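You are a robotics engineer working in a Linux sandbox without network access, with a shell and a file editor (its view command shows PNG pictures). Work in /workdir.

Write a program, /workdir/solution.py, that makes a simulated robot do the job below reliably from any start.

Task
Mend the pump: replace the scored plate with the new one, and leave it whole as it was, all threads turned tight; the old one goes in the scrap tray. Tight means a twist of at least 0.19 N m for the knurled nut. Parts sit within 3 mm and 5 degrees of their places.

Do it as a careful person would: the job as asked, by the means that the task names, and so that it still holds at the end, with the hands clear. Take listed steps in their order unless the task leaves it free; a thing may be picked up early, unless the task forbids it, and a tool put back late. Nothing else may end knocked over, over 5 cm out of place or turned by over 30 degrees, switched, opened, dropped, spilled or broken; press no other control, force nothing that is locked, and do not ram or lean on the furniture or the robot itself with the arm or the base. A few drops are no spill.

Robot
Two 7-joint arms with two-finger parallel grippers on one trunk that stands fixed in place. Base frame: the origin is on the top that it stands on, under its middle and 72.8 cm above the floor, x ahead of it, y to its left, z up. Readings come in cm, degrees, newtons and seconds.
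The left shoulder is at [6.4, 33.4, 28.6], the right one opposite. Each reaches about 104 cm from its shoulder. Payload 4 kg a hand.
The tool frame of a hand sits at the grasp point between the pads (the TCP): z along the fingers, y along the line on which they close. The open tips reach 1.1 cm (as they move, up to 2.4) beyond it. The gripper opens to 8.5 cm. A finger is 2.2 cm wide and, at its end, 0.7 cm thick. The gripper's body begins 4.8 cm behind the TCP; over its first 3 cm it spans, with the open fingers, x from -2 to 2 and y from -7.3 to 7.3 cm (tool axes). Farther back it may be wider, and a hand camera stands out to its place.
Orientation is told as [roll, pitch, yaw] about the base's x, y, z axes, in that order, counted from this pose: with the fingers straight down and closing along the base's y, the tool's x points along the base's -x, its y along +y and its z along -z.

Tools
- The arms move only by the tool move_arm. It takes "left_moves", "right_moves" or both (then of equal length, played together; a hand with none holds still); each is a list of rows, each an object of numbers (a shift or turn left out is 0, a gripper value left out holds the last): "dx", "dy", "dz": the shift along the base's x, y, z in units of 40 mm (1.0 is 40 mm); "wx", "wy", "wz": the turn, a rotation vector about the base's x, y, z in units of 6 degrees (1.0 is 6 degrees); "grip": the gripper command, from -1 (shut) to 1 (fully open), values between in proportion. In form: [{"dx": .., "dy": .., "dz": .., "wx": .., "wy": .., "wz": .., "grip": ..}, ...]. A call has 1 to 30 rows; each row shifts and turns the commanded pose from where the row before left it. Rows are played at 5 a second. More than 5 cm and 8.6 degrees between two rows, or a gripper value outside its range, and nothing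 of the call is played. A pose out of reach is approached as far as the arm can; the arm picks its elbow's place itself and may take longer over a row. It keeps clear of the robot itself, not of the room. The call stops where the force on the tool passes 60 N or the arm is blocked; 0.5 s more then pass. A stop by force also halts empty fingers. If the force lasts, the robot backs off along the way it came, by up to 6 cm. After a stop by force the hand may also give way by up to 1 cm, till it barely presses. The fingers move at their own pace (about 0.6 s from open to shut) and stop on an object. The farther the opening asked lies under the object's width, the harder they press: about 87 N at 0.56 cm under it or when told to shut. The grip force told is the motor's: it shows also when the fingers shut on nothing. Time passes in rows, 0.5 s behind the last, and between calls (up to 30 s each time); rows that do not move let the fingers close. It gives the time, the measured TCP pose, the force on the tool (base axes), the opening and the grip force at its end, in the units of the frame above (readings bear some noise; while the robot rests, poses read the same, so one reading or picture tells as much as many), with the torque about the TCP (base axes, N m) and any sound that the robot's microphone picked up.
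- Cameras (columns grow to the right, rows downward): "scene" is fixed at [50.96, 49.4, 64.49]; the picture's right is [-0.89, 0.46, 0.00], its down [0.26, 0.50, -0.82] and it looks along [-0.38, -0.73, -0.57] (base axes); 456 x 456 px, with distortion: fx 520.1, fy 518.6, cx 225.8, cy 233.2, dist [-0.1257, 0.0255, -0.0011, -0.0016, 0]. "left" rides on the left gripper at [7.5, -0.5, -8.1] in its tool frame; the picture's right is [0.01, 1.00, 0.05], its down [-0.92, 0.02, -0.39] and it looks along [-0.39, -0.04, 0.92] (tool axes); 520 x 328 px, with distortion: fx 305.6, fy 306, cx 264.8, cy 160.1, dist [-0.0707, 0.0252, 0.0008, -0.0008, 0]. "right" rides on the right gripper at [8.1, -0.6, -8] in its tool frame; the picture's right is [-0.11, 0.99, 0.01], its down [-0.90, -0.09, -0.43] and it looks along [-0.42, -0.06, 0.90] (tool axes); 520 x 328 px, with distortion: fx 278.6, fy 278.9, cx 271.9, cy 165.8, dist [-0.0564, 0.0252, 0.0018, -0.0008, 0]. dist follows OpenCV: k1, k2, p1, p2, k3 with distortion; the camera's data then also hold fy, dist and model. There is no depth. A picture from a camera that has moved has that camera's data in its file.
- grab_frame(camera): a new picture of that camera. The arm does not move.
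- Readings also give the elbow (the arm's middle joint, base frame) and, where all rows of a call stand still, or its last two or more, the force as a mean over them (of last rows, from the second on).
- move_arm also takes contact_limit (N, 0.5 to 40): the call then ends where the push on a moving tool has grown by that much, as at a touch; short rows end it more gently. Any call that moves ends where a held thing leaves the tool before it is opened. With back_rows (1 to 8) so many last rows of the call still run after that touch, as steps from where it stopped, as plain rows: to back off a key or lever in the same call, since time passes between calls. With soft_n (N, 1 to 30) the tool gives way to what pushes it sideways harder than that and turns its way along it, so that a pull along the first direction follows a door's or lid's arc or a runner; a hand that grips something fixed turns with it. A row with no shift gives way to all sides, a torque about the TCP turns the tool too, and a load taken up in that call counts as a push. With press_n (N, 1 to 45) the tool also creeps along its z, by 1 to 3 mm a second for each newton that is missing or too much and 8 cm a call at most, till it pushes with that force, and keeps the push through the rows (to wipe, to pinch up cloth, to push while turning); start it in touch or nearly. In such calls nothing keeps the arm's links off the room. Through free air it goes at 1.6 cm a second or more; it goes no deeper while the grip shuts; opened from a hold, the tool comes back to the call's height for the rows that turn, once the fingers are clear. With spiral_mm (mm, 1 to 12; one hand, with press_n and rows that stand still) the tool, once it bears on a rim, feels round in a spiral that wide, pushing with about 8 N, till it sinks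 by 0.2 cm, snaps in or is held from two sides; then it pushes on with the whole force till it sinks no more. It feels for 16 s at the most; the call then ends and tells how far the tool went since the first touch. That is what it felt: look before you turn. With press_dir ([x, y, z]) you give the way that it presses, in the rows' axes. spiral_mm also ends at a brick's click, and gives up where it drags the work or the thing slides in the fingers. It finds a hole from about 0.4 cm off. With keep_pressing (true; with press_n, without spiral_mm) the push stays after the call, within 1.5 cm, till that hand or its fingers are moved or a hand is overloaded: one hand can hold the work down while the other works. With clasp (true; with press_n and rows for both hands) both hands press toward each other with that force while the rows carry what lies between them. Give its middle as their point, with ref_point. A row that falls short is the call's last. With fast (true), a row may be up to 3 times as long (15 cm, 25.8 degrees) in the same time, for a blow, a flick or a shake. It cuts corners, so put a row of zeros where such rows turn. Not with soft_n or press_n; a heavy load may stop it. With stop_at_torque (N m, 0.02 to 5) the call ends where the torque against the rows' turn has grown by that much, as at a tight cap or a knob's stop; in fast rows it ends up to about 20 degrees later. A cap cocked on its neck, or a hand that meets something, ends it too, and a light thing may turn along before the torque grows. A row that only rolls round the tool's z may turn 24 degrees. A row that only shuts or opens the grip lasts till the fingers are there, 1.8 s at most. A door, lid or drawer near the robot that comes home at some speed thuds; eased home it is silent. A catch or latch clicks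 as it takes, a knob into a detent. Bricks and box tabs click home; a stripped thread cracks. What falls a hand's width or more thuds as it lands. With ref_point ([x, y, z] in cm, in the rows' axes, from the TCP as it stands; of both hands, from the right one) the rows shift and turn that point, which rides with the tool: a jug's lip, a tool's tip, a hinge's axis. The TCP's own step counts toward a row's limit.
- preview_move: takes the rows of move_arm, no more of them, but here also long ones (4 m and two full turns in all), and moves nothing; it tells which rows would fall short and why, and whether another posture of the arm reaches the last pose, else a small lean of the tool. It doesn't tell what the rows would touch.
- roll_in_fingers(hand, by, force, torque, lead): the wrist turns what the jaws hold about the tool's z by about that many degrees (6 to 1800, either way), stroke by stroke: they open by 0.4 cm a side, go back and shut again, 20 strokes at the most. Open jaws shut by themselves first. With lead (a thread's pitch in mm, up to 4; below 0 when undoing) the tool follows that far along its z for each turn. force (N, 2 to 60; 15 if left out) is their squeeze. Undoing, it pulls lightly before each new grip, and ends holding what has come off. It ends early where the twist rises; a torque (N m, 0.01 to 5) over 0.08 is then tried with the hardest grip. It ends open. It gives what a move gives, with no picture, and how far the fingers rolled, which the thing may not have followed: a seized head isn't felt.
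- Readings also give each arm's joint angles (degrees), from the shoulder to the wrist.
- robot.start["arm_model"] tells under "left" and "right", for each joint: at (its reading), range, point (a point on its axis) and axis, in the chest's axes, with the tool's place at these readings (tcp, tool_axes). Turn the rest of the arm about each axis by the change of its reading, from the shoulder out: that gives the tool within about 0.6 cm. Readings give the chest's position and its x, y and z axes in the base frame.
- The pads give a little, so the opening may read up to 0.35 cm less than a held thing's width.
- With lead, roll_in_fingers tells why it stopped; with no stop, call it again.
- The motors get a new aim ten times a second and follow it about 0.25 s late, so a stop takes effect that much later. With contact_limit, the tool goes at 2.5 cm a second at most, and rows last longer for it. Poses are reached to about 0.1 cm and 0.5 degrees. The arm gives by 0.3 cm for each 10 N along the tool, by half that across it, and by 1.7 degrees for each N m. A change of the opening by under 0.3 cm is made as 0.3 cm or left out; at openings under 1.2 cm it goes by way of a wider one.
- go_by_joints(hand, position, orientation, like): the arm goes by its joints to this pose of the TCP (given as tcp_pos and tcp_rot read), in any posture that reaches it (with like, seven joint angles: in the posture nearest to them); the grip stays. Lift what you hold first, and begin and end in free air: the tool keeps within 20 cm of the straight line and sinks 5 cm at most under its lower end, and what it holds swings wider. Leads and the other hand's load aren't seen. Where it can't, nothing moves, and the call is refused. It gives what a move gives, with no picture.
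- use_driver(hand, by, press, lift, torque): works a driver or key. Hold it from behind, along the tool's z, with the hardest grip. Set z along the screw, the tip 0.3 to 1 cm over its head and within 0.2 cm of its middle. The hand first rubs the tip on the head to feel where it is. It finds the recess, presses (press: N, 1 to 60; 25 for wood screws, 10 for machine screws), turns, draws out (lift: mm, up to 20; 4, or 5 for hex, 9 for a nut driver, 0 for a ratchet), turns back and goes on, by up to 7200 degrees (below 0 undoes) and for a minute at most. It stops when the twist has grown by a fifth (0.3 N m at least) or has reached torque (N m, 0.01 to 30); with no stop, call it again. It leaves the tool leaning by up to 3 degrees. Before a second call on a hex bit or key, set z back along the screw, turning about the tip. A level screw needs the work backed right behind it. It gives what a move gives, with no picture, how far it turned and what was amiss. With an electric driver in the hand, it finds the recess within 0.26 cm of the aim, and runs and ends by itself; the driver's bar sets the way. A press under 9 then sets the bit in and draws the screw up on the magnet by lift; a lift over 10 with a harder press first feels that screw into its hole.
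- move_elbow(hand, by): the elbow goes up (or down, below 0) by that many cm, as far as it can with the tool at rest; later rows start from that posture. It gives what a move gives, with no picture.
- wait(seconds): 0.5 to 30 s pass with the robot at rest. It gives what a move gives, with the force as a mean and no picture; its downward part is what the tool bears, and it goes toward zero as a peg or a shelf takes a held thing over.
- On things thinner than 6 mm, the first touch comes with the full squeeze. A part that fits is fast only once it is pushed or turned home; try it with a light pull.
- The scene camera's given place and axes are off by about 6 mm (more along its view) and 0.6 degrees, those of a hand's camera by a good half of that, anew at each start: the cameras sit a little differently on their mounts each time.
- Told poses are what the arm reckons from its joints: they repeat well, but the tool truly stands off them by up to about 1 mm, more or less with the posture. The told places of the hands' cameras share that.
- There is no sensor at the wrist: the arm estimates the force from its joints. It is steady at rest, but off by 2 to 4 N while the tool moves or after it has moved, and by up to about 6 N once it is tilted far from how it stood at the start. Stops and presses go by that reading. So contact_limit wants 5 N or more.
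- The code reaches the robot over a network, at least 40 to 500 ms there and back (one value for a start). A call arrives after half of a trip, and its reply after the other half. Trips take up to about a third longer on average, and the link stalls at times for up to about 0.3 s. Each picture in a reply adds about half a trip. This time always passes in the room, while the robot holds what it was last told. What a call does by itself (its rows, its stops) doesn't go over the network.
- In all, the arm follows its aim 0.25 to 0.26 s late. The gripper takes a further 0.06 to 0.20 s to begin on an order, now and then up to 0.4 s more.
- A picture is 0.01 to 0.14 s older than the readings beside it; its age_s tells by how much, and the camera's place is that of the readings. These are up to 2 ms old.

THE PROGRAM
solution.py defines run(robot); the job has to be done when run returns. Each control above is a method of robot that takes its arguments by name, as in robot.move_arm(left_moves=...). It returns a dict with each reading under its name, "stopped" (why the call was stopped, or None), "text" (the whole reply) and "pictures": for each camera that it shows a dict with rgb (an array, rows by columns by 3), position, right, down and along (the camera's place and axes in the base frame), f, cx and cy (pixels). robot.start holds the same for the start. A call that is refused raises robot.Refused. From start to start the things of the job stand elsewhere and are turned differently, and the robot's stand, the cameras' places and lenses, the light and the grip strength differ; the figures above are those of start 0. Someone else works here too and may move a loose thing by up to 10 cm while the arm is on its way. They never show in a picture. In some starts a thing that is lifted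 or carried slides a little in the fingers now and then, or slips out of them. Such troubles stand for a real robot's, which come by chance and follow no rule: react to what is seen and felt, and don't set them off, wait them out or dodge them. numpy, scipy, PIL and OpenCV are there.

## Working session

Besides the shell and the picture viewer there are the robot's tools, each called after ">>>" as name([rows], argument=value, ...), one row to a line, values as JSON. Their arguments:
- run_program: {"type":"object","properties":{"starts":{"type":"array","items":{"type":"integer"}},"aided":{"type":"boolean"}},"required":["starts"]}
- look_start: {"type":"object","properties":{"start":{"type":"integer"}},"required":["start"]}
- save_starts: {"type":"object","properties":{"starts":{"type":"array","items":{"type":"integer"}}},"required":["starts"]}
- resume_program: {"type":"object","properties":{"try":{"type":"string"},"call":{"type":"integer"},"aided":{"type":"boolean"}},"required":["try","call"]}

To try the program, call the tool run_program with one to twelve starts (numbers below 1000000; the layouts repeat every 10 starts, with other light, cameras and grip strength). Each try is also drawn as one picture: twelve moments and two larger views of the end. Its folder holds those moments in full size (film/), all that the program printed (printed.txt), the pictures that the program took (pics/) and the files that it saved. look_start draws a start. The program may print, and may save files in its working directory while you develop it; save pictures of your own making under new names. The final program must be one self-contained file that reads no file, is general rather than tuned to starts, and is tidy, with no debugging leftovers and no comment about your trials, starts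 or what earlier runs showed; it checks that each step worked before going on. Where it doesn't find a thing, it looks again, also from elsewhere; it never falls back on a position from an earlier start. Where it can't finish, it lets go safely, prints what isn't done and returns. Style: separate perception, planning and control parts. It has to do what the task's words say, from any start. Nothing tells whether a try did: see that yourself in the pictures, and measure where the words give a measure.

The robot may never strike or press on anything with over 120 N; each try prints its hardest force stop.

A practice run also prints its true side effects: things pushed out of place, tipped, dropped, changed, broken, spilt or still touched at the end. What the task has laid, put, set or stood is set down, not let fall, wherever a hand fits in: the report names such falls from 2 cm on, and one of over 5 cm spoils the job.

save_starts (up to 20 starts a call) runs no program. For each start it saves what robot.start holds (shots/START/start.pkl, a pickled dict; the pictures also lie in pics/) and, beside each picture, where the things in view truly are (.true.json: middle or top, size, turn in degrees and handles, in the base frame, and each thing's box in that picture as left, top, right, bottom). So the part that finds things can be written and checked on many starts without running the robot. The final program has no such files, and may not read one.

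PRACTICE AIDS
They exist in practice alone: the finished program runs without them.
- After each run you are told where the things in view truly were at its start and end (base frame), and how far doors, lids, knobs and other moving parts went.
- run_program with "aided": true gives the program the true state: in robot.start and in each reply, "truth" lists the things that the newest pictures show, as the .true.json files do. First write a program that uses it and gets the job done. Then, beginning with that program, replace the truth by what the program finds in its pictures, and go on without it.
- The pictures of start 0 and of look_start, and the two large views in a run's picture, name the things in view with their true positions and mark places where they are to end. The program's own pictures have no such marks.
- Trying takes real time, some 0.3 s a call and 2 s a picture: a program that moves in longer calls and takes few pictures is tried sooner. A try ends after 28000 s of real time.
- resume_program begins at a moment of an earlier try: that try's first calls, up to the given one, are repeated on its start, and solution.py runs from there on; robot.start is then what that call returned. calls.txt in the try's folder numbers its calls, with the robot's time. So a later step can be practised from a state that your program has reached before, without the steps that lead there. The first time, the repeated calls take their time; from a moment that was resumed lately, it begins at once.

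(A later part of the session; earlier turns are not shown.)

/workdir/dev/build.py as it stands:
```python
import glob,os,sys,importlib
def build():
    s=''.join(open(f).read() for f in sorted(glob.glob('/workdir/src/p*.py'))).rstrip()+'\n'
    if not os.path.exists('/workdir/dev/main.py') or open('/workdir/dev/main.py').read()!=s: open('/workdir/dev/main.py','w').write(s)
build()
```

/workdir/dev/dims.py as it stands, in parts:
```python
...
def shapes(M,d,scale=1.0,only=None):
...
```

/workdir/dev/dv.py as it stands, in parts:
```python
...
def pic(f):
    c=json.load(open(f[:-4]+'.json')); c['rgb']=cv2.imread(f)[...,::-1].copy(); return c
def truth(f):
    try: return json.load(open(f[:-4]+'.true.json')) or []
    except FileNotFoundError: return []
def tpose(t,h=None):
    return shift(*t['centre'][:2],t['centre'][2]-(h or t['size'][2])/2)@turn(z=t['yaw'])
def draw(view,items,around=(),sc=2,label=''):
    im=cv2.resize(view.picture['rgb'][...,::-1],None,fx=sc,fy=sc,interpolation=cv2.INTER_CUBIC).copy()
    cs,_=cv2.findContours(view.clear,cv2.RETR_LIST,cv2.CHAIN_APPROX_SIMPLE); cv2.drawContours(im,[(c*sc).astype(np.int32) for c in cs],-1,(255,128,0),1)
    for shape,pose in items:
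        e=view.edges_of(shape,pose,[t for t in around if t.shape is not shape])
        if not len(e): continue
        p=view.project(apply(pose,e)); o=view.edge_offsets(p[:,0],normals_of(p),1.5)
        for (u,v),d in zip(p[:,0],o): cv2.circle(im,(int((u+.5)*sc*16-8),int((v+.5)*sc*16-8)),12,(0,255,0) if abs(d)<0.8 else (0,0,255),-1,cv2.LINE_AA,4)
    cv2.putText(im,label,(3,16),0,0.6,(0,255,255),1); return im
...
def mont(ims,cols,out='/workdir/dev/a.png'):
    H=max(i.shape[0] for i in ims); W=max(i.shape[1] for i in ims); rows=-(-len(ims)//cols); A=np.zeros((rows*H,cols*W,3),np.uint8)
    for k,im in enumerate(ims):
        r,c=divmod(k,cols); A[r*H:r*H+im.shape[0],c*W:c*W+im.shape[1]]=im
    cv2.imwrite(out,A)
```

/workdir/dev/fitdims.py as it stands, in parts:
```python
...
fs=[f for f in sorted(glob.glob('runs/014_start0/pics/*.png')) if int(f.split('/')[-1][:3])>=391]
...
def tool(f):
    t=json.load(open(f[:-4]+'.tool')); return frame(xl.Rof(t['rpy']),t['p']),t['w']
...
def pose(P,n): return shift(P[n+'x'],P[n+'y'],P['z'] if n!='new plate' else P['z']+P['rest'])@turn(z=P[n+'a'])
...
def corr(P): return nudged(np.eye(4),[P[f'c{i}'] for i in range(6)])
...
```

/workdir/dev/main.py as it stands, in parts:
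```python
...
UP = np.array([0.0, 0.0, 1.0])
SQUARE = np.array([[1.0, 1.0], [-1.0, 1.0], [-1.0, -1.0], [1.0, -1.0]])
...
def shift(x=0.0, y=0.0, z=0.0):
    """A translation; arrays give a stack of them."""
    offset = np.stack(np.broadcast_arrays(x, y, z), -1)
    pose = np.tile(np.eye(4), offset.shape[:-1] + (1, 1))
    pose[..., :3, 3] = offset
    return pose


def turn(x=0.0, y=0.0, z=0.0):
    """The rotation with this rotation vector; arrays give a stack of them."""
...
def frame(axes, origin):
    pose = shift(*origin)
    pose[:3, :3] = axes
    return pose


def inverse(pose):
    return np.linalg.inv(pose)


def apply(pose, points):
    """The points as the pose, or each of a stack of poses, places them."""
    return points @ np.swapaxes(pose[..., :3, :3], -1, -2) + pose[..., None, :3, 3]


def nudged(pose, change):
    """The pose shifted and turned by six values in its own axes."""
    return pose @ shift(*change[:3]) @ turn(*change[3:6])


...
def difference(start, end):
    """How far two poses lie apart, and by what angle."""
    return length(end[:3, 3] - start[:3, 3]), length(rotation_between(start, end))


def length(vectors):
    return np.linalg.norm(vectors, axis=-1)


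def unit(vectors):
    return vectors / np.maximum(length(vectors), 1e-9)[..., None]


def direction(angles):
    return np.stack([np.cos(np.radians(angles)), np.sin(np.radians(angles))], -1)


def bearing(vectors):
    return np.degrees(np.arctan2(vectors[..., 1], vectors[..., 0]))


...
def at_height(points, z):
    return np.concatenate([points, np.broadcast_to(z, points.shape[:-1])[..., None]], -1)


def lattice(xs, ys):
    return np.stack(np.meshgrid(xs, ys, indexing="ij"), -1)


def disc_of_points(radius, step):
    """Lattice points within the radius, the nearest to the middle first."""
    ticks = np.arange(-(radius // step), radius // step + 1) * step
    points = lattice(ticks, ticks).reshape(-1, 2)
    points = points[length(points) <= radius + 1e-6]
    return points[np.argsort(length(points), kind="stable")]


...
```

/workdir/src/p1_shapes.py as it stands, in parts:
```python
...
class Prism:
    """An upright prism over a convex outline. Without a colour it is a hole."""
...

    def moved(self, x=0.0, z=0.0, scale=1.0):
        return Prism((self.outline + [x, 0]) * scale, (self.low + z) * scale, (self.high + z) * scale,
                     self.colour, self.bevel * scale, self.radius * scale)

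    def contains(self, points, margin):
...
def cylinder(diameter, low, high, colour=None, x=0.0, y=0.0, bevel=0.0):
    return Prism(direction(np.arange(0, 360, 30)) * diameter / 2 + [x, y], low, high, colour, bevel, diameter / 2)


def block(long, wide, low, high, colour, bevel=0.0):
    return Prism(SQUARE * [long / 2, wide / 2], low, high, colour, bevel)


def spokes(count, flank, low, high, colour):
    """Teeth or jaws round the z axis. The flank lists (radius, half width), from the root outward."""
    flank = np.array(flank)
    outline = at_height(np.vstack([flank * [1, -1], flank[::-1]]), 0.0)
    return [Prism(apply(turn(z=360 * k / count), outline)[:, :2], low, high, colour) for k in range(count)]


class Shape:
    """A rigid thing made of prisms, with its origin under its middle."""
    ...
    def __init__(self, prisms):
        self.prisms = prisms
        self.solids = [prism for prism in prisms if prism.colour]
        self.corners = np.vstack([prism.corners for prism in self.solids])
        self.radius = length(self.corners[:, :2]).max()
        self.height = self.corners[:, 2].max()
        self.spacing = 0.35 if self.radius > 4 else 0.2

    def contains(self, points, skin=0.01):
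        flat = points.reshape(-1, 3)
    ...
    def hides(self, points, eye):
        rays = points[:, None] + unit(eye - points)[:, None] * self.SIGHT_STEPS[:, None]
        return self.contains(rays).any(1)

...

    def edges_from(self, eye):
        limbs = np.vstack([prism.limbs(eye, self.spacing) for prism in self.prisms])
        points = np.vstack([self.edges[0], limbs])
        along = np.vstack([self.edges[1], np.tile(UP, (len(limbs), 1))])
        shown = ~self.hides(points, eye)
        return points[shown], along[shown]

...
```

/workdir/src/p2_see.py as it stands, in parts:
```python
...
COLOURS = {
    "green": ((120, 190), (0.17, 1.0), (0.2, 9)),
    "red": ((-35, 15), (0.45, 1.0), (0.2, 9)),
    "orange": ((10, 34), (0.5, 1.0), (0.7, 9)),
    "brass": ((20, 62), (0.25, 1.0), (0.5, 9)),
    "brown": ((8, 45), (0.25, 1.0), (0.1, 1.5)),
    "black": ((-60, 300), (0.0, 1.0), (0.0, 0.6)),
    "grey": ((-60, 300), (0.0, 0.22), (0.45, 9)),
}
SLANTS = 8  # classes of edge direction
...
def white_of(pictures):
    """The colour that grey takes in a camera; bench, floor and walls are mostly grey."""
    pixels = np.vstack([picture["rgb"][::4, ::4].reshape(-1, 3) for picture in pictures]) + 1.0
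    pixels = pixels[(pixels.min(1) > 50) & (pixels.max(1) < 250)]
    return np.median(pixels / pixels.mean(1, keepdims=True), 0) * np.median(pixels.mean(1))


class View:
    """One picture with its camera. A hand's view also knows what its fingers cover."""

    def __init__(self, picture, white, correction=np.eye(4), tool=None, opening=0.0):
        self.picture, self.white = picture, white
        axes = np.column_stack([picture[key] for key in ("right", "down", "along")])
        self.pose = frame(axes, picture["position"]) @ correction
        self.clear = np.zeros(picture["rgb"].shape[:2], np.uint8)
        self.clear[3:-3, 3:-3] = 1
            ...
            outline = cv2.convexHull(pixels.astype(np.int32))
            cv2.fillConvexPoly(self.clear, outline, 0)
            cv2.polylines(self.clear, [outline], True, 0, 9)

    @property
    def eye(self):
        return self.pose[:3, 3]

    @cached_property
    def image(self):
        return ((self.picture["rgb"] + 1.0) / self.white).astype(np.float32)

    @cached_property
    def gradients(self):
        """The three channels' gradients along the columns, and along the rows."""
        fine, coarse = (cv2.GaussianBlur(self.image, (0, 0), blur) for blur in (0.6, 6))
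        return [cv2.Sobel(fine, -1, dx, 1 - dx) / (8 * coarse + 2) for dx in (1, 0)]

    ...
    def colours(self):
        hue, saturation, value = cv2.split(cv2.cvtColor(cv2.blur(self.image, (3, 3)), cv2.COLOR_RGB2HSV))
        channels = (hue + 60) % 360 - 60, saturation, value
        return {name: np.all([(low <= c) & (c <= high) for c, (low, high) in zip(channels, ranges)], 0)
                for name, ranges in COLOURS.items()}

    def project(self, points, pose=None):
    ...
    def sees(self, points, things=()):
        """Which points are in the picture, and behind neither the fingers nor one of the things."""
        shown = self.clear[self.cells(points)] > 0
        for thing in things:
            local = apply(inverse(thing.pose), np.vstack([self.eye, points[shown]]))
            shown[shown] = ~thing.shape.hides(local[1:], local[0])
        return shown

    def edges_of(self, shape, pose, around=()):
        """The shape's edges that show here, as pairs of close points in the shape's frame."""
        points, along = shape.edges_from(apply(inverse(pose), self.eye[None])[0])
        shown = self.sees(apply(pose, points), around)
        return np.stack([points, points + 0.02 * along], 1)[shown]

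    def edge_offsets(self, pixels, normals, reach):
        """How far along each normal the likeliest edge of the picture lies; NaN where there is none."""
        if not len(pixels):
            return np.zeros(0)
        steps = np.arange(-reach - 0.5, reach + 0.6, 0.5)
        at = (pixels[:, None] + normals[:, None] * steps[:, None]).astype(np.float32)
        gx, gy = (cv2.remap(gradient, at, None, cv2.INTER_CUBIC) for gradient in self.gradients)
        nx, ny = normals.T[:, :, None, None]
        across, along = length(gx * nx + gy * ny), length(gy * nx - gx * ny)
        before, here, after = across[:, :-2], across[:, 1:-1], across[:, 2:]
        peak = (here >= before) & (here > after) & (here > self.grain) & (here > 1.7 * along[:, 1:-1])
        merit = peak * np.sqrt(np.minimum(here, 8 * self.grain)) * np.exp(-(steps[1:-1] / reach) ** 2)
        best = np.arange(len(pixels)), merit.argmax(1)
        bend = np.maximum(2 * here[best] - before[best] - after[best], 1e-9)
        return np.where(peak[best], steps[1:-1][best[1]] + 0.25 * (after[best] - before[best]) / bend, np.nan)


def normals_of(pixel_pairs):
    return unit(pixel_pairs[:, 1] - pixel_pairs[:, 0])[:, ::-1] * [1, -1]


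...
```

View /workdir/dev/a.png

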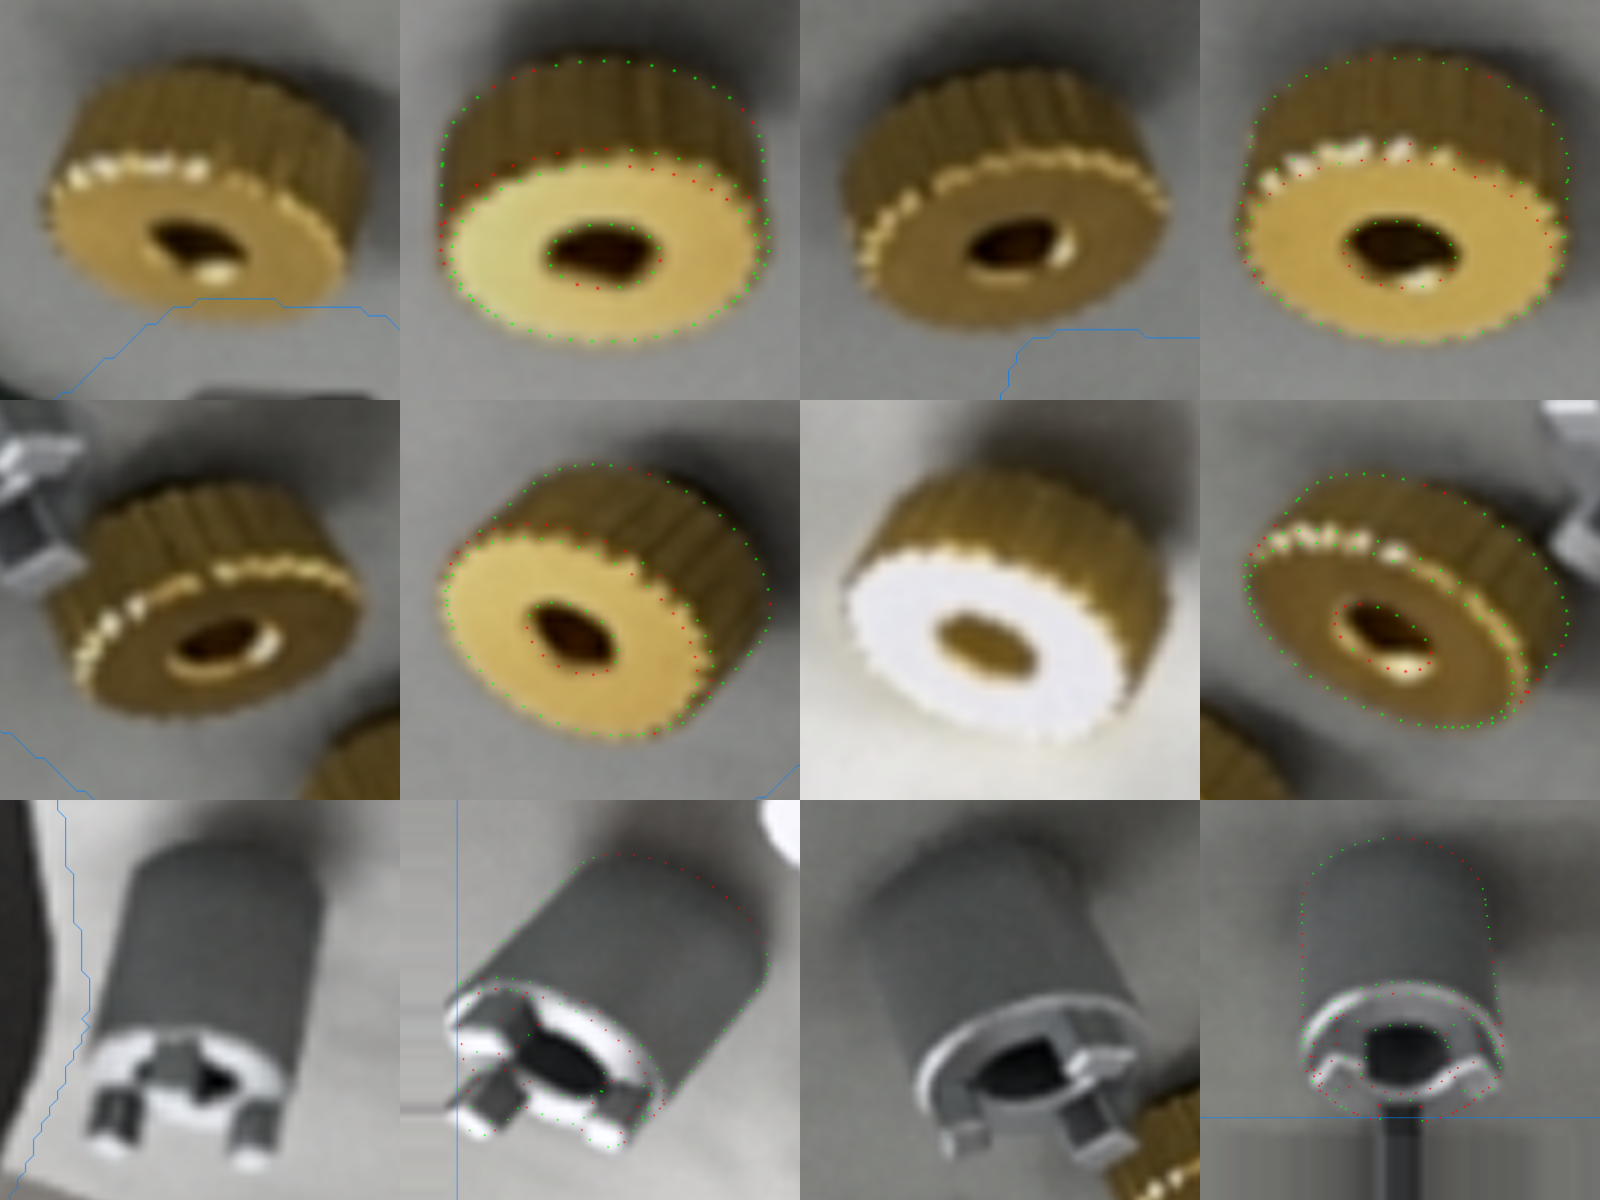

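```bash
cd /workdir && cat > dev/t4.py <<'E'
from fitdims import *
S=dims.shapes(M,P,SC); pump=pose(P,'pump base')
X=inverse(base[0])@tool(fs[0])[0]
res={}
for f in sorted(glob.glob('runs/00[346]_start0/pics/*left.png'))+sorted(glob.glob('runs/014_start0/pics/3[67]*.png')):
    p=pic(f); v=View(p,W); v=View(p,W,corr(P),tool=v.pose@X,opening=6)
    T=[NS(name=t['name'],shape=S[t['name']],pose=tpose(t)) for t in truth(f) if t['name'] in S and 'centre' in t]
    for t in T:
        loc=(inverse(pump)@t.pose)[:3,3]
        if abs(loc[1])>0.3 or loc[2]>7.8 or length(v.eye-t.pose[:3,3])>25 or t.name=='pump base': continue
        q,s=fit(t.shape,t.pose,[v],[.03,.03,.1,0,0,1],[a for a in T if a is not t],reaches=(4,3,2,1.5))
        if s>0.4: res.setdefault(t.name+(str(round(loc[0])) if 'nut' in t.name else ''),[]).append([*(inverse(pump)@q)[:3,3]/SC,s])
for k,r in res.items(): print(k,len(r),np.median(r,0),np.std(r,0))
E
python3 dev/t4.py
```

```text
idler gear 24 [1.39 0.02 4.11 0.57] [0.01 0.02 0.67 0.1 ]
pump cover 18 [-0.01  0.02  6.14  0.75] [0.04 0.02 0.03 0.1 ]
knurled nut6 5 [ 5.67 -0.01  7.34  0.55] [0.01 0.01 0.01 0.04]
gear case 30 [-0.01  0.02  4.05  0.73] [0.03 0.01 0.03 0.11]
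drive gear 32 [-1.4   0.01  4.06  0.56] [0.02 0.01 0.3  0.07]
seal plate 19 [-0.05  0.03  5.55  0.68] [0.02 0.01 0.05 0.14]
shaft coupling 3 [-1.42  0.01  7.27  0.64] [0.01 0.01 0.01 0.03]
knurled nut-6 4 [-5.67  0.04  7.4   0.5 ] [0.01 0.01 0.04 0.07]
scored plate 27 [-0.04  0.03  3.39  0.66] [0.02 0.01 0.04 0.13]
```

```bash
cd /workdir && python3 - <<'E'
s=open('src/p1_shapes.py').read()
a=s.index('    def edges_from(self, eye):'); b=s.index('    @cached_property\n    def hull')
s=s[:a]+'''    def edges_from(self, eye, count=None):
        """The edges that an eye in the shape's frame sees; with a count, of only about so many."""
        limbs = np.vstack([prism.limbs(eye, self.spacing) for prism in self.prisms])
        points = np.vstack([self.edges[0], limbs])
        along = np.vstack([self.edges[1], np.tile(UP, (len(limbs), 1))])
        picked = np.linspace(0, len(points) - 1, count or len(points)).round().astype(int)
        picked = picked[~self.hides(points[picked], eye)]
        return points[picked], along[picked]

    @cached_property
    def patches(self):
        """Points on the faces that have the shape's main colour."""
        ring = at_height(direction(np.arange(0, 360, 90)) * self.spacing, 0.0)
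        points = []
        for prism in self.solids:
            if prism.colour == self.colour:
                level = (prism.low + prism.high) / 2
                spots = at_height(disc_of_points(self.radius, self.radius / 4), level)
                spots = spots[prism.contains(spots, 0) & self.contains(spots[:, None] + ring).all(1), :2]
                points += [at_height(spots, prism.low), at_height(spots, prism.high)]
                if prism.radius:
                    points.append(at_height(prism.outline, level))
        return np.vstack(points)

    def patches_from(self, eye):
        return self.patches[~self.hides(self.patches, eye)]

'''+s[b:]
s=s.replace("        self.corners = np.vstack([prism.corners for prism in self.solids])\n","        self.colour = self.solids[0].colour\n        self.corners = np.vstack([prism.corners for prism in self.solids])\n")
s=s.replace("        self.spacing = 0.35","        self.middle = UP * self.height / 2\n        self.spacing = 0.35")
s=s.replace('''    def moved(self, x=0.0, z=0.0, scale=1.0):
        return Prism((self.outline + [x, 0]) * scale, (self.low + z) * scale, (self.high + z) * scale,
                     self.colour, self.bevel * scale, self.radius * scale)
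''','''    def scaled(self, scale):
        return Prism(self.outline * scale, self.low * scale, self.high * scale,
                     self.colour, self.bevel * scale, self.radius * scale)

    def placed(self, pose):
        """The prism as an upright pose places it."""
        return replace(self, outline=apply(pose, at_height(self.outline, 0.0))[:, :2],
                       low=self.low + pose[2, 3], high=self.high + pose[2, 3])
''')
s=s.replace('''    outline = at_height(np.vstack([flank * [1, -1], flank[::-1]]), 0.0)
    return [Prism(apply(turn(z=360 * k / count), outline)[:, :2], low, high, colour) for k in range(count)]''','''    spoke = Prism(np.vstack([flank * [1, -1], flank[::-1]]), low, high, colour)
    return [spoke.placed(turn(z=360 * k / count)) for k in range(count)]''')
s+='''# The pump's design, at its nominal size. Its x axis runs from the drive gear to the idler.
STUD_X, AXLE_X = 5.67, 1.42
STUD_TOP, SHAFT_TOP, CASE_TOP, COVER_TOP = 8.58, 9.5, 5.55, 7.27
THREAD_PITCH, THREAD_LENGTH = 0.125, 0.87

PUMP_BASE = [
    block(17.97, 9.46, 0.12, 0.9, "green", bevel=0.29),
    block(14.05, 4.41, 0.9, 3.365, "grey", bevel=0.21),
    *[cylinder(0.92, 0.9, 1.04, "black", x, y) for x, y in SQUARE * [7.74, 3.59]],
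    *[cylinder(0.75, 3.365, top, "grey", side * x, bevel=0.11)
      for x, top in ((STUD_X, STUD_TOP), (AXLE_X, 5.32)) for side in (-1, 1)],
]
GEAR = [
    cylinder(2.17, 0, 1.42, "black"),
    cylinder(1.51, 1.42, 3.085, "grey", bevel=0.13),
    *spokes(10, [(1.03, 0.166), (1.43, 0.204), (1.665, 0.03)], 0, 1.42, "black"),
]
SHAFT = [cylinder(1.11, 3.085, 5.44, "grey", bevel=0.13)]
NUT = [cylinder(2.61, 0.54, 1.48, "brass", bevel=0.09), cylinder(1.4, 0, 0.54, "brass"), cylinder(0.88, 0, 1.48)]
COUPLING = [
    cylinder(2.44, 0.04, 2.42, "grey", bevel=0.09),
    cylinder(1.22, 0.04, 2.42),
    *spokes(3, [(0.715, 0.26), (1.12, 0.26)], 2.42, 3.04, "grey"),
]


@dataclass
class Design:
    """What a part is like, where it sits in the pump, and where the fingers take it."""
    prisms: list
    seat: np.ndarray  # its pose in the pump
    entry: float  # the level in the pump where it meets what it slides onto
    period: float  # the turn after which it looks the same
    width: float  # between the fingers
    grip_level: float = 0.08  # how far down the fingers go
    pinch: float = 0.3  # how far behind the fingertips its axis crosses the pads
    tipped: tuple = ()  # the tilts that it can rest at on its side


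def plate_design(wide, thick, bore, colour, level, entry):
    holes = [cylinder(diameter, 0, thick, x=side * x)
             for diameter, x in ((0.77, STUD_X), (bore, AXLE_X)) for side in (-1, 1)]
    return Design([block(14.0, wide, 0, thick, colour), *holes], shift(z=level), entry, 180, wide)


DESIGNS = {  # from the bottom of the stack to its top
    "scored plate": plate_design(4.65, 0.61, 0.77, "brown", 3.39, STUD_TOP),
    "new plate": plate_design(4.65, 0.61, 0.77, "brass", 3.39, STUD_TOP),
    "gear case": plate_design(4.94, 1.48, 3.42, "grey", 4.05, STUD_TOP),
    "drive gear": Design(GEAR + SHAFT, shift(-AXLE_X, 0, 4.06), CASE_TOP, 36, 1.51, 1.65, 0.7, (90, 105)),
    "idler gear": Design(GEAR, shift(AXLE_X, 0, 4.06) @ turn(z=18), CASE_TOP, 36, 1.51, 1.65, 0.7, (90, 118)),
    "seal plate": plate_design(5.22, 0.51, 1.55, "orange", 5.57, SHAFT_TOP),
    "cover": plate_design(5.5, 1.095, 1.55, "green", 6.14, SHAFT_TOP),
    "first nut": Design(NUT, shift(STUD_X, 0, COVER_TOP), STUD_TOP, 15, 2.61, 0.35, 0.6, (90, 50)),
    "second nut": Design(NUT, shift(-STUD_X, 0, COVER_TOP), STUD_TOP, 15, 2.61, 0.35, 0.6, (90, 50)),
    "coupling": Design(COUPLING, shift(-AXLE_X, 0, COVER_TOP), SHAFT_TOP, 120, 2.44, 0.5, 0.9, (90,)),
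}


'''
open('src/p1_shapes.py','w').write(s)

s=open('src/p2_see.py').read()
a=s.index('def normals_of')
s=s[:a].rstrip()+'''

    def colour_share(self, shape, pose, around=()):
        """How much of the shape shows its colour here, and at how many points that was tried."""
        points = apply(pose, shape.patches_from(self.eye_in(pose)))
        matches = self.colours[shape.colour][self.cells(points[self.sees(points, around)])]
        return matches.sum(), len(matches)


def normals_of(pixel_pairs):
    return unit(pixel_pairs[:, 1] - pixel_pairs[:, 0])[:, ::-1] * [1, -1]


@dataclass
class Match:
    """A pose for a shape, and the share of its edges and colour that the pictures bear out."""
    pose: np.ndarray
    support: float


def best_of(matches):
    return max(matches, key=lambda match: match.support, default=Match(np.eye(4), 0.0))


def fit(shape, pose, views, spread, around=(), reach=5, pivot=None):
    """Lay the shape's edges on the pictures' edges, from as far as the reach, in pixels.

    The spread tells how far the pose may be off along and about the pivot's axes.
    """
    pivot = pose @ shift(*shape.middle) if pivot is None else pivot
    offset = inverse(pivot) @ pose
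    basis = np.diag(np.array(spread, float))[np.array(spread) > 0]
    state = np.zeros(len(basis))

    def posed(values):
        return nudged(pivot, values @ basis) @ offset

    for reaches in ((reach, 0.7 * reach, 3), (2, 1.5)):
        edges = [view.edges_of(shape, posed(state), around) for view in views]
        for span in reaches:
            trials = [posed(values) for values in (state, *(state + 0.01 * np.eye(len(basis))))]
            pixels = [view.project(apply(np.array(trials)[:, None], e)) for view, e in zip(views, edges)]
            gaps = np.concatenate([view.edge_offsets(p[0], span) for view, p in zip(views, pixels)])
            pixels = np.concatenate(pixels, 1)
            slopes = 100 * np.einsum("knd,nd->nk", pixels[1:, :, 0] - pixels[0, :, 0], normals_of(pixels[0]))
            found, gaps = np.isfinite(gaps), np.nan_to_num(gaps)
            step = np.zeros(len(basis))
            for width in (1.0, 0.6, 0.4, 0.4):
                weighted = slopes.T * found / (1 + ((gaps - slopes @ step) / (width * span)) ** 2) ** 2
                step = np.linalg.solve(weighted @ slopes + span ** 2 * np.eye(len(basis)),
                                       weighted @ gaps - span ** 2 * state)
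            state = state + step
    borne_out = (found * np.exp(-((gaps - slopes @ step) / 1.2) ** 2)).sum() / (len(gaps) + 15)
    coloured, tried = np.sum([view.colour_share(shape, posed(state), around) for view in views], 0)
    return Match(posed(state), borne_out * min(1.0, 0.4 + 1.2 * (coloured + 0.5) / (tried + 1)))


def search(shape, view, places, attitudes, step, count=4):
    """The likeliest poses of a shape in a view, of all the attitudes at all the places."""
    pixels_per_cm = view.picture["f"] / length(places - view.eye)
    middles = view.cells(places + UP * min(shape.height, shape.radius) / 2)
    near = (0.5 * shape.radius + step) * pixels_per_cm
    to_colour = distance_to(view.colours[shape.colour] > 0)
    places = places[(view.clear[middles] > 0) & (to_colour[middles] < near) & (view.to_edges.min(0)[middles] < near)]
    tiles = np.floor(places / [8, 8, 3])
    found = []
    for tile in np.unique(tiles, axis=0):
        group = places[(tiles == tile).all(1)]
        centre = group.mean(0)
        blur = max(1.5, 0.8 * step * view.picture["f"] / length(centre - view.eye))
        for attitude in attitudes:
            eye = view.eye_in(shift(*centre) @ attitude)
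            edges, patches = shape.sketch_from(eye)
            slants = slant_class(bearing(normals_of(view.project(apply(attitude, edges) + centre))))
            cells = view.cells(apply(attitude, edges[:, 0]) + group[:, None])
            alike, across = (np.exp(-(view.to_edges[((slants + k) % SLANTS, *cells)] / blur) ** 2)
                             for k in (0, SLANTS // 2))
            scores = np.where(view.clear[cells], alike - 0.5 * across, 0.1).mean(1)
            coloured = view.colours[shape.colour][view.cells(apply(attitude, patches) + group[:, None])]
            scores *= 0.3 + coloured.sum(1) / (len(patches) + 1)
            found.append((scores.max(), shift(*group[scores.argmax()]) @ attitude))
    poses = []
    for _, pose in sorted(found, key=lambda item: -item[0]):
        if len(poses) < count and all(np.any(np.array(difference(pose, other)) > (2, 35)) for other in poses):
            poses.append(pose)
    return poses


'''
s=s.replace('''    def edge_offsets(self, pixels, normals, reach):
        """How far along each normal the likeliest edge of the picture lies; NaN where there is none."""
        if not len(pixels):
            return np.zeros(0)
''','''    def edge_offsets(self, pixel_pairs, reach):
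        """How far beside each expected edge the likeliest edge of the picture lies; NaN where there is none."""
        if not len(pixel_pairs):
            return np.zeros(0)
        pixels, normals = pixel_pairs[:, 0], normals_of(pixel_pairs)
''')
s=s.replace('''        return {name: np.all([(low <= c) & (c <= high) for c, (low, high) in zip(channels, ranges)], 0)
                for name, ranges in COLOURS.items()}
''','''        masks = {name: np.all([(low <= c) & (c <= high) for c, (low, high) in zip(channels, ranges)], 0)
                 for name, ranges in COLOURS.items()}
        return {**masks, "brass": masks["brass"] + 0.4 * masks["glare"]}

    @cached_property
    def to_edges(self):
        """For each class of slant, every pixel's distance to the nearest edge of that class."""
        gx, gy = self.gradients
        edges = cv2.Canny(*[(100 * g / self.grain).astype(np.int16) for g in (gx, gy)], 55, 110, L2gradient=True)
        slants = slant_class(np.degrees(np.arctan2(2 * (gx * gy).sum(2), (gx * gx - gy * gy).sum(2))) / 2)
        return np.array([distance_to((edges > 0) & (slants == k) & (self.clear > 0)) for k in range(SLANTS)])
''')
s=s.replace('''    "grey": ((-60, 300), (0.0, 0.22), (0.45, 9)),
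''','''    "grey": ((-60, 300), (0.0, 0.22), (0.35, 9)),
    "glare": ((-60, 300), (0.0, 0.25), (1.35, 9)),
''')
s=s.replace('''class View:''','''def distance_to(mask):
    return cv2.distanceTransform((~mask).astype(np.uint8), cv2.DIST_L2, 5).clip(0, 1000)


def slant_class(angles):
    return np.round(angles * SLANTS / 180).astype(int) % SLANTS


class View:''')
s=s.replace('''        return self.pose[:3, 3]

''','''        return self.pose[:3, 3]

    def eye_in(self, pose):
        return (self.eye - pose[:3, 3]) @ pose[:3, :3]

''')
s=s.replace('''            local = apply(inverse(thing.pose), np.vstack([self.eye, points[shown]]))
            shown[shown] = ~thing.shape.hides(local[1:], local[0])''','''            shown[shown] = ~thing.shape.hides(apply(inverse(thing.pose), points[shown]), self.eye_in(thing.pose))''')
s=s.replace('''        points, along = shape.edges_from(apply(inverse(pose), self.eye[None])[0])
        shown = self.sees(apply(pose, points), around)
        return np.stack([points, points + 0.02 * along], 1)[shown]''','''        edges = shape.edges_from(self.eye_in(pose))
        return edges[self.sees(apply(pose, edges[:, 0]), around)]''')
open('src/p2_see.py','w').write(s)
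s=open('src/p1_shapes.py').read()
s=s.replace('''        """The edges that an eye in the shape's frame sees; with a count, of only about so many."""''','''        """The edges that an eye in the shape's frame sees, as pairs of close points; or a sample of them."""''')
s=s.replace("        return points[picked], along[picked]\n","        return np.stack([points, points + 0.02 * along], 1)[picked]\n")
s=s.replace('''        return self.patches[~self.hides(self.patches, eye)]
''','''        return self.patches[~self.hides(self.patches, eye)]

    def sketch_from(self, eye):
        """A few edges and patches as seen from about this direction."""
        key = tuple(np.round(6 * unit(eye - self.middle)))
        if key not in self.sketches:
            self.sketches[key] = self.edges_from(eye, 110 + 8 * len(self.prisms)), self.patches_from(eye)
        return self.sketches[key]
''')
s=s.replace("else 0.2\n","else 0.2\n        self.sketches = {}\n")
open('src/p1_shapes.py','w').write(s)
s=open('dev/dv.py').read()
s=s.replace("view.edge_offsets(p[:,0],normals_of(p),1.5)","view.edge_offsets(p,1.5)")
s+='''
import pickle
def Rof(rpy): return Rotation.from_euler('xyz',rpy,degrees=True).as_matrix()@np.diag([-1.,1,-1])
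def load(run,opening=8.5,start=None):
    """views of an old run; the camera's place in the tool comes from the start's readings"""
    fs=sorted(glob.glob(run+'/pics/*.png')); out=[]
    st=pickle.load(open(f'shots/{start}/start.pkl','rb')) if start is not None else None
    for cam in ('left','right','scene'):
        ps=[(f,pic(f)) for f in fs if cam in f.split('/')[-1]]
        if not ps: continue
        W=white_of([p for f,p in ps])
        if cam!='scene':
            if st: X=inverse(View(st['pictures'][cam],W).pose)@frame(Rof(st[cam+'_tcp_rot']),st[cam+'_tcp_pos'])
            else: c=View(ps[0][1],W).pose; X=inverse(c)@frame(Rof([0,0,0]),c[:3,3]+[8,0,-8.3])
        for f,p in ps:
            v=View(p,W) if cam=='scene' else View(p,W,tool=View(p,W).pose@X,opening=opening); v.f=f; v.cam=cam; out.append(v)
    return sorted(out,key=lambda v:v.f)
'''
open('dev/dv.py','w').write(s)
E
cat > dev/t5.py <<'E'
from dv import *
A=Shape(PUMP_BASE+[p.placed(d.seat) for n,d in DESIGNS.items() if n!='new plate' for p in d.prisms]); PL=Shape(DESIGNS['new plate'].prisms)
for s in (10,1,2,13,4,15,6,7,8,9):
    V=load(f'runs/008_start{s}',start=s)[:-1]; T={t['name']:t for v in V for t in truth(v.f)}
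    for name,sh,z,yaws,sp in (('pump base',A,-0.4,np.arange(0,360,8),[1,1,1,.5,.5,5]),('new plate',PL,0.8,np.arange(0,180,8),[1,1,1,15,15,5])):
        G=at_height(disc_of_points(100,1.0),z); t0=time.time()
        seen=np.array([v.sees(G+UP) for v in V]); col=np.array([v.colours[sh.colour][v.cells(G+UP)]>=1 for v in V])&seen
        out=[]
        for v in V:
            if not v.sees(tpose(T[name])[None,:3,3])[0]: pl=G[(col.sum(0)>=2)&(col.sum(0)>0.3*seen.sum(0))]
            vote=G[(col.sum(0)>=2)&(col.sum(0)>0.4*seen.sum(0))]
            from scipy.spatial import cKDTree
            pl=G[cKDTree(vote).query(G,distance_upper_bound=3.1)[0]<3.1]
            m=best_of(fit(sh,p,[v],sp,reach=7) for p in search(sh,v,pl,turn(z=yaws),1.0,2))
            d=difference(m.pose,tpose(T[name])); 
            if m.support>0: out.append(f"{v.cam[0]}{m.support:.2f}"+('' if d[0]<2.5 and (d[1]<10 or name[0]=='n') else 'F' if d[0]<2.5 else 'X'))
        print(s,name,len(pl),' '.join(out),f'{time.time()-t0:.0f}s',flush=True)
E
python3 dev/t5.py
```

```text
Traceback (most recent call last):
  File "/workdir/dev/t5.py", line 10, in <module>
    if not v.sees(tpose(T[name])[None,:3,3])[0]: pl=G[(col.sum(0)>=2)&(col.sum(0)>0.3*seen.sum(0))]
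                        ~^^^^^^
KeyError: 'pump base'
```

```bash
cd /workdir && sed -i "s/T={t\['name'\]:t for v in V for t in truth(v.f)}/T={t['name']:t for v in V for t in truth(v.f)}; T['pump base']=dict(T['pump cover'],centre=[*T['pump cover']['centre'][:2],T['pump cover']['centre'][2]-6.3])/; /if not v.sees(tpose/d" dev/t5.py && python3 dev/t5.py
```

```text
10 pump base 1073 s0.50 l0.06X r0.62F r0.57X l0.57X r0.63 l0.39F s0.49 9s
10 new plate 1461 s0.71 l0.19X r0.28X l0.68 r0.30X l0.50 r0.37X l0.59 r0.39X s0.72 2s
1 pump base 1137 s0.56 l0.12X r0.55 l0.63 r0.58F l0.59 s0.57 6s
1 new plate 883 r0.21X s0.58X l0.80 r0.24X l0.73 r0.39X l0.26X r0.37X s0.51 1s
2 pump base 554 l0.19X r0.27X s0.58 l0.18X r0.25X r0.61 l0.65 r0.60 l0.60 r0.17X s0.58 6s
2 new plate 3226 l0.32X r0.61X s0.74 l0.39X r0.80 l0.34X r0.23X l0.40X r0.53 l0.50 r0.74 s0.74 3s
13 pump base 916 r0.31X s0.55 l0.21X r0.52F l0.46 l0.55 r0.55 r0.70 s0.55 6s
13 new plate 787 r0.27X s0.63X l0.21X r0.18X l0.71X r0.29X l0.59X r0.79 r0.81 s0.61X 2s
4 pump base 674 s0.55 r0.09X l0.02X r0.65 l0.57 r0.42 l0.53 s0.59 5s
4 new plate 1397 s0.87 r0.23X l0.74 r0.35X l0.72 r0.49X l0.38 r0.31X s0.87 2s
15 pump base 764 s0.63 l0.21X r0.43X l0.46F r0.28X l0.56 s0.63 4s
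15 new plate 1436 r0.41X s0.80 r0.31X l0.77 r0.32X l0.80 r0.39X l0.74 r0.37X s0.81 2s
6 pump base 528 l0.19X r0.30X s0.63 l0.22X r0.31X l0.26X r0.52 l0.42 r0.58 l0.46 r0.21X s0.62 6s
6 new plate 317 l0.21X r0.27X s0.70 l0.23X r0.22X r0.70 l0.16X r0.72 l0.38X r0.53 s0.70 1s
7 pump base 764 s0.52 r0.54 l0.44F r0.49F l0.63 s0.51 4s
7 new plate 1734 s0.76 l0.64 r0.59 l0.64 r0.37X l0.47 r0.27X s0.77 2s
8 pump base 580 s0.55 r0.59 r0.57X l0.57X r0.56 l0.58F s0.55 5s
8 new plate 965 s0.63 r0.23X l0.76X r0.38X l0.77X r0.36X l0.69X r0.39X s0.74 2s
9 pump base 502 r0.16X s0.37F r0.17X l0.63F r0.26X l0.28X r0.43 r0.41F s0.41 5s
9 new plate 1918 l0.40X r0.26X s0.39X l0.31X r0.32X l0.25X r0.70 l0.38X r0.68 l0.38X r0.27X s0.42X 3s
```

```bash
cd /workdir && cat > dev/t6.py <<'E'
from dv import *
G=lattice(np.arange(-50,90.),np.arange(-100,100.))
def plain(v):
    g=cv2.GaussianBlur(np.log(v.image+0.1),(0,0),1.2)
    gx,gy=(cv2.Sobel(g,-1,dx,1-dx)/8 for dx in (1,0))
    gx,gy=(a-cv2.GaussianBlur(a,(0,0),3) for a in (gx,gy))
    m=np.sqrt((gx**2+gy**2).sum(2)); med=np.median(m); thr=max(0.007,3.2*med)
    lab,n=ndimage.label(m>thr,np.ones((3,3))); sz=np.bincount(lab.ravel()); edge=(sz>60)[lab]&(lab>0)
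    val=v.image.mean(2)
    return v.colours['grey']&~edge&(val>0.5)&(val<1.45),med
ims=[]
for s in (10,1,2,13,4,15,6,7,8,9):
    V=load(f'runs/008_start{s}',start=s); T={t['name']:t for v in V for t in truth(v.f)}; z=T['pump cover']['centre'][2]-6.85
    P=at_height(G,z); seen=np.array([v.sees(P)&(unit(v.eye-P)[...,2]>0.5) for v in V]); R=[plain(v) for v in V]
    pl=np.array([r[0][v.cells(P)] for v,r in zip(V,R)])&seen
    print(s,np.round([r[1] for r in R[:3]],4))
    w=np.array([unit(v.eye-P)[...,2]**12 for v in V])*seen; mos=np.array([v.image[v.cells(P)] for v in V]); mos=(mos*w[...,None]).sum(0)/(w.sum(0)[...,None]+1e-9)
    ok=(pl.sum(0)>=2)&(pl.sum(0)>=0.45*seen.sum(0)); op=ndimage.binary_opening(ok,np.ones((3,3)))
    lab,n=ndimage.label(op); d=length(G-T['pump cover']['centre'][:2]); c=np.bincount(lab[d<16],minlength=n+1); c[0]=0; bench=(c>40)[lab]
    im=cv2.resize(np.clip(mos*130,0,255).astype(np.uint8)[...,::-1],None,fx=3,fy=3).copy()
    for m,col in((ok,(255,128,0)),(bench,(0,255,0))):
        cs,_=cv2.findContours(cv2.resize(m.astype(np.uint8),None,fx=3,fy=3,interpolation=0),cv2.RETR_LIST,cv2.CHAIN_APPROX_NONE); cv2.drawContours(im,cs,-1,col,1)
    im=im[::-1,::-1].copy(); cv2.putText(im,str(s),(3,16),0,0.6,(0,255,255),1); ims.append(im)
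mont(ims,3)
E
python3 dev/t6.py
```

```text
10 [0.005 0.005 0.007]
1 [0.005 0.009 0.016]
2 [0.012 0.009 0.007]
13 [0.009 0.007 0.009]
4 [0.004 0.008 0.012]
15 [0.003 0.007 0.012]
6 [0.009 0.009 0.011]
7 [0.007 0.007 0.01 ]
8 [0.006 0.007 0.012]
9 [0.007 0.012 0.009]
```

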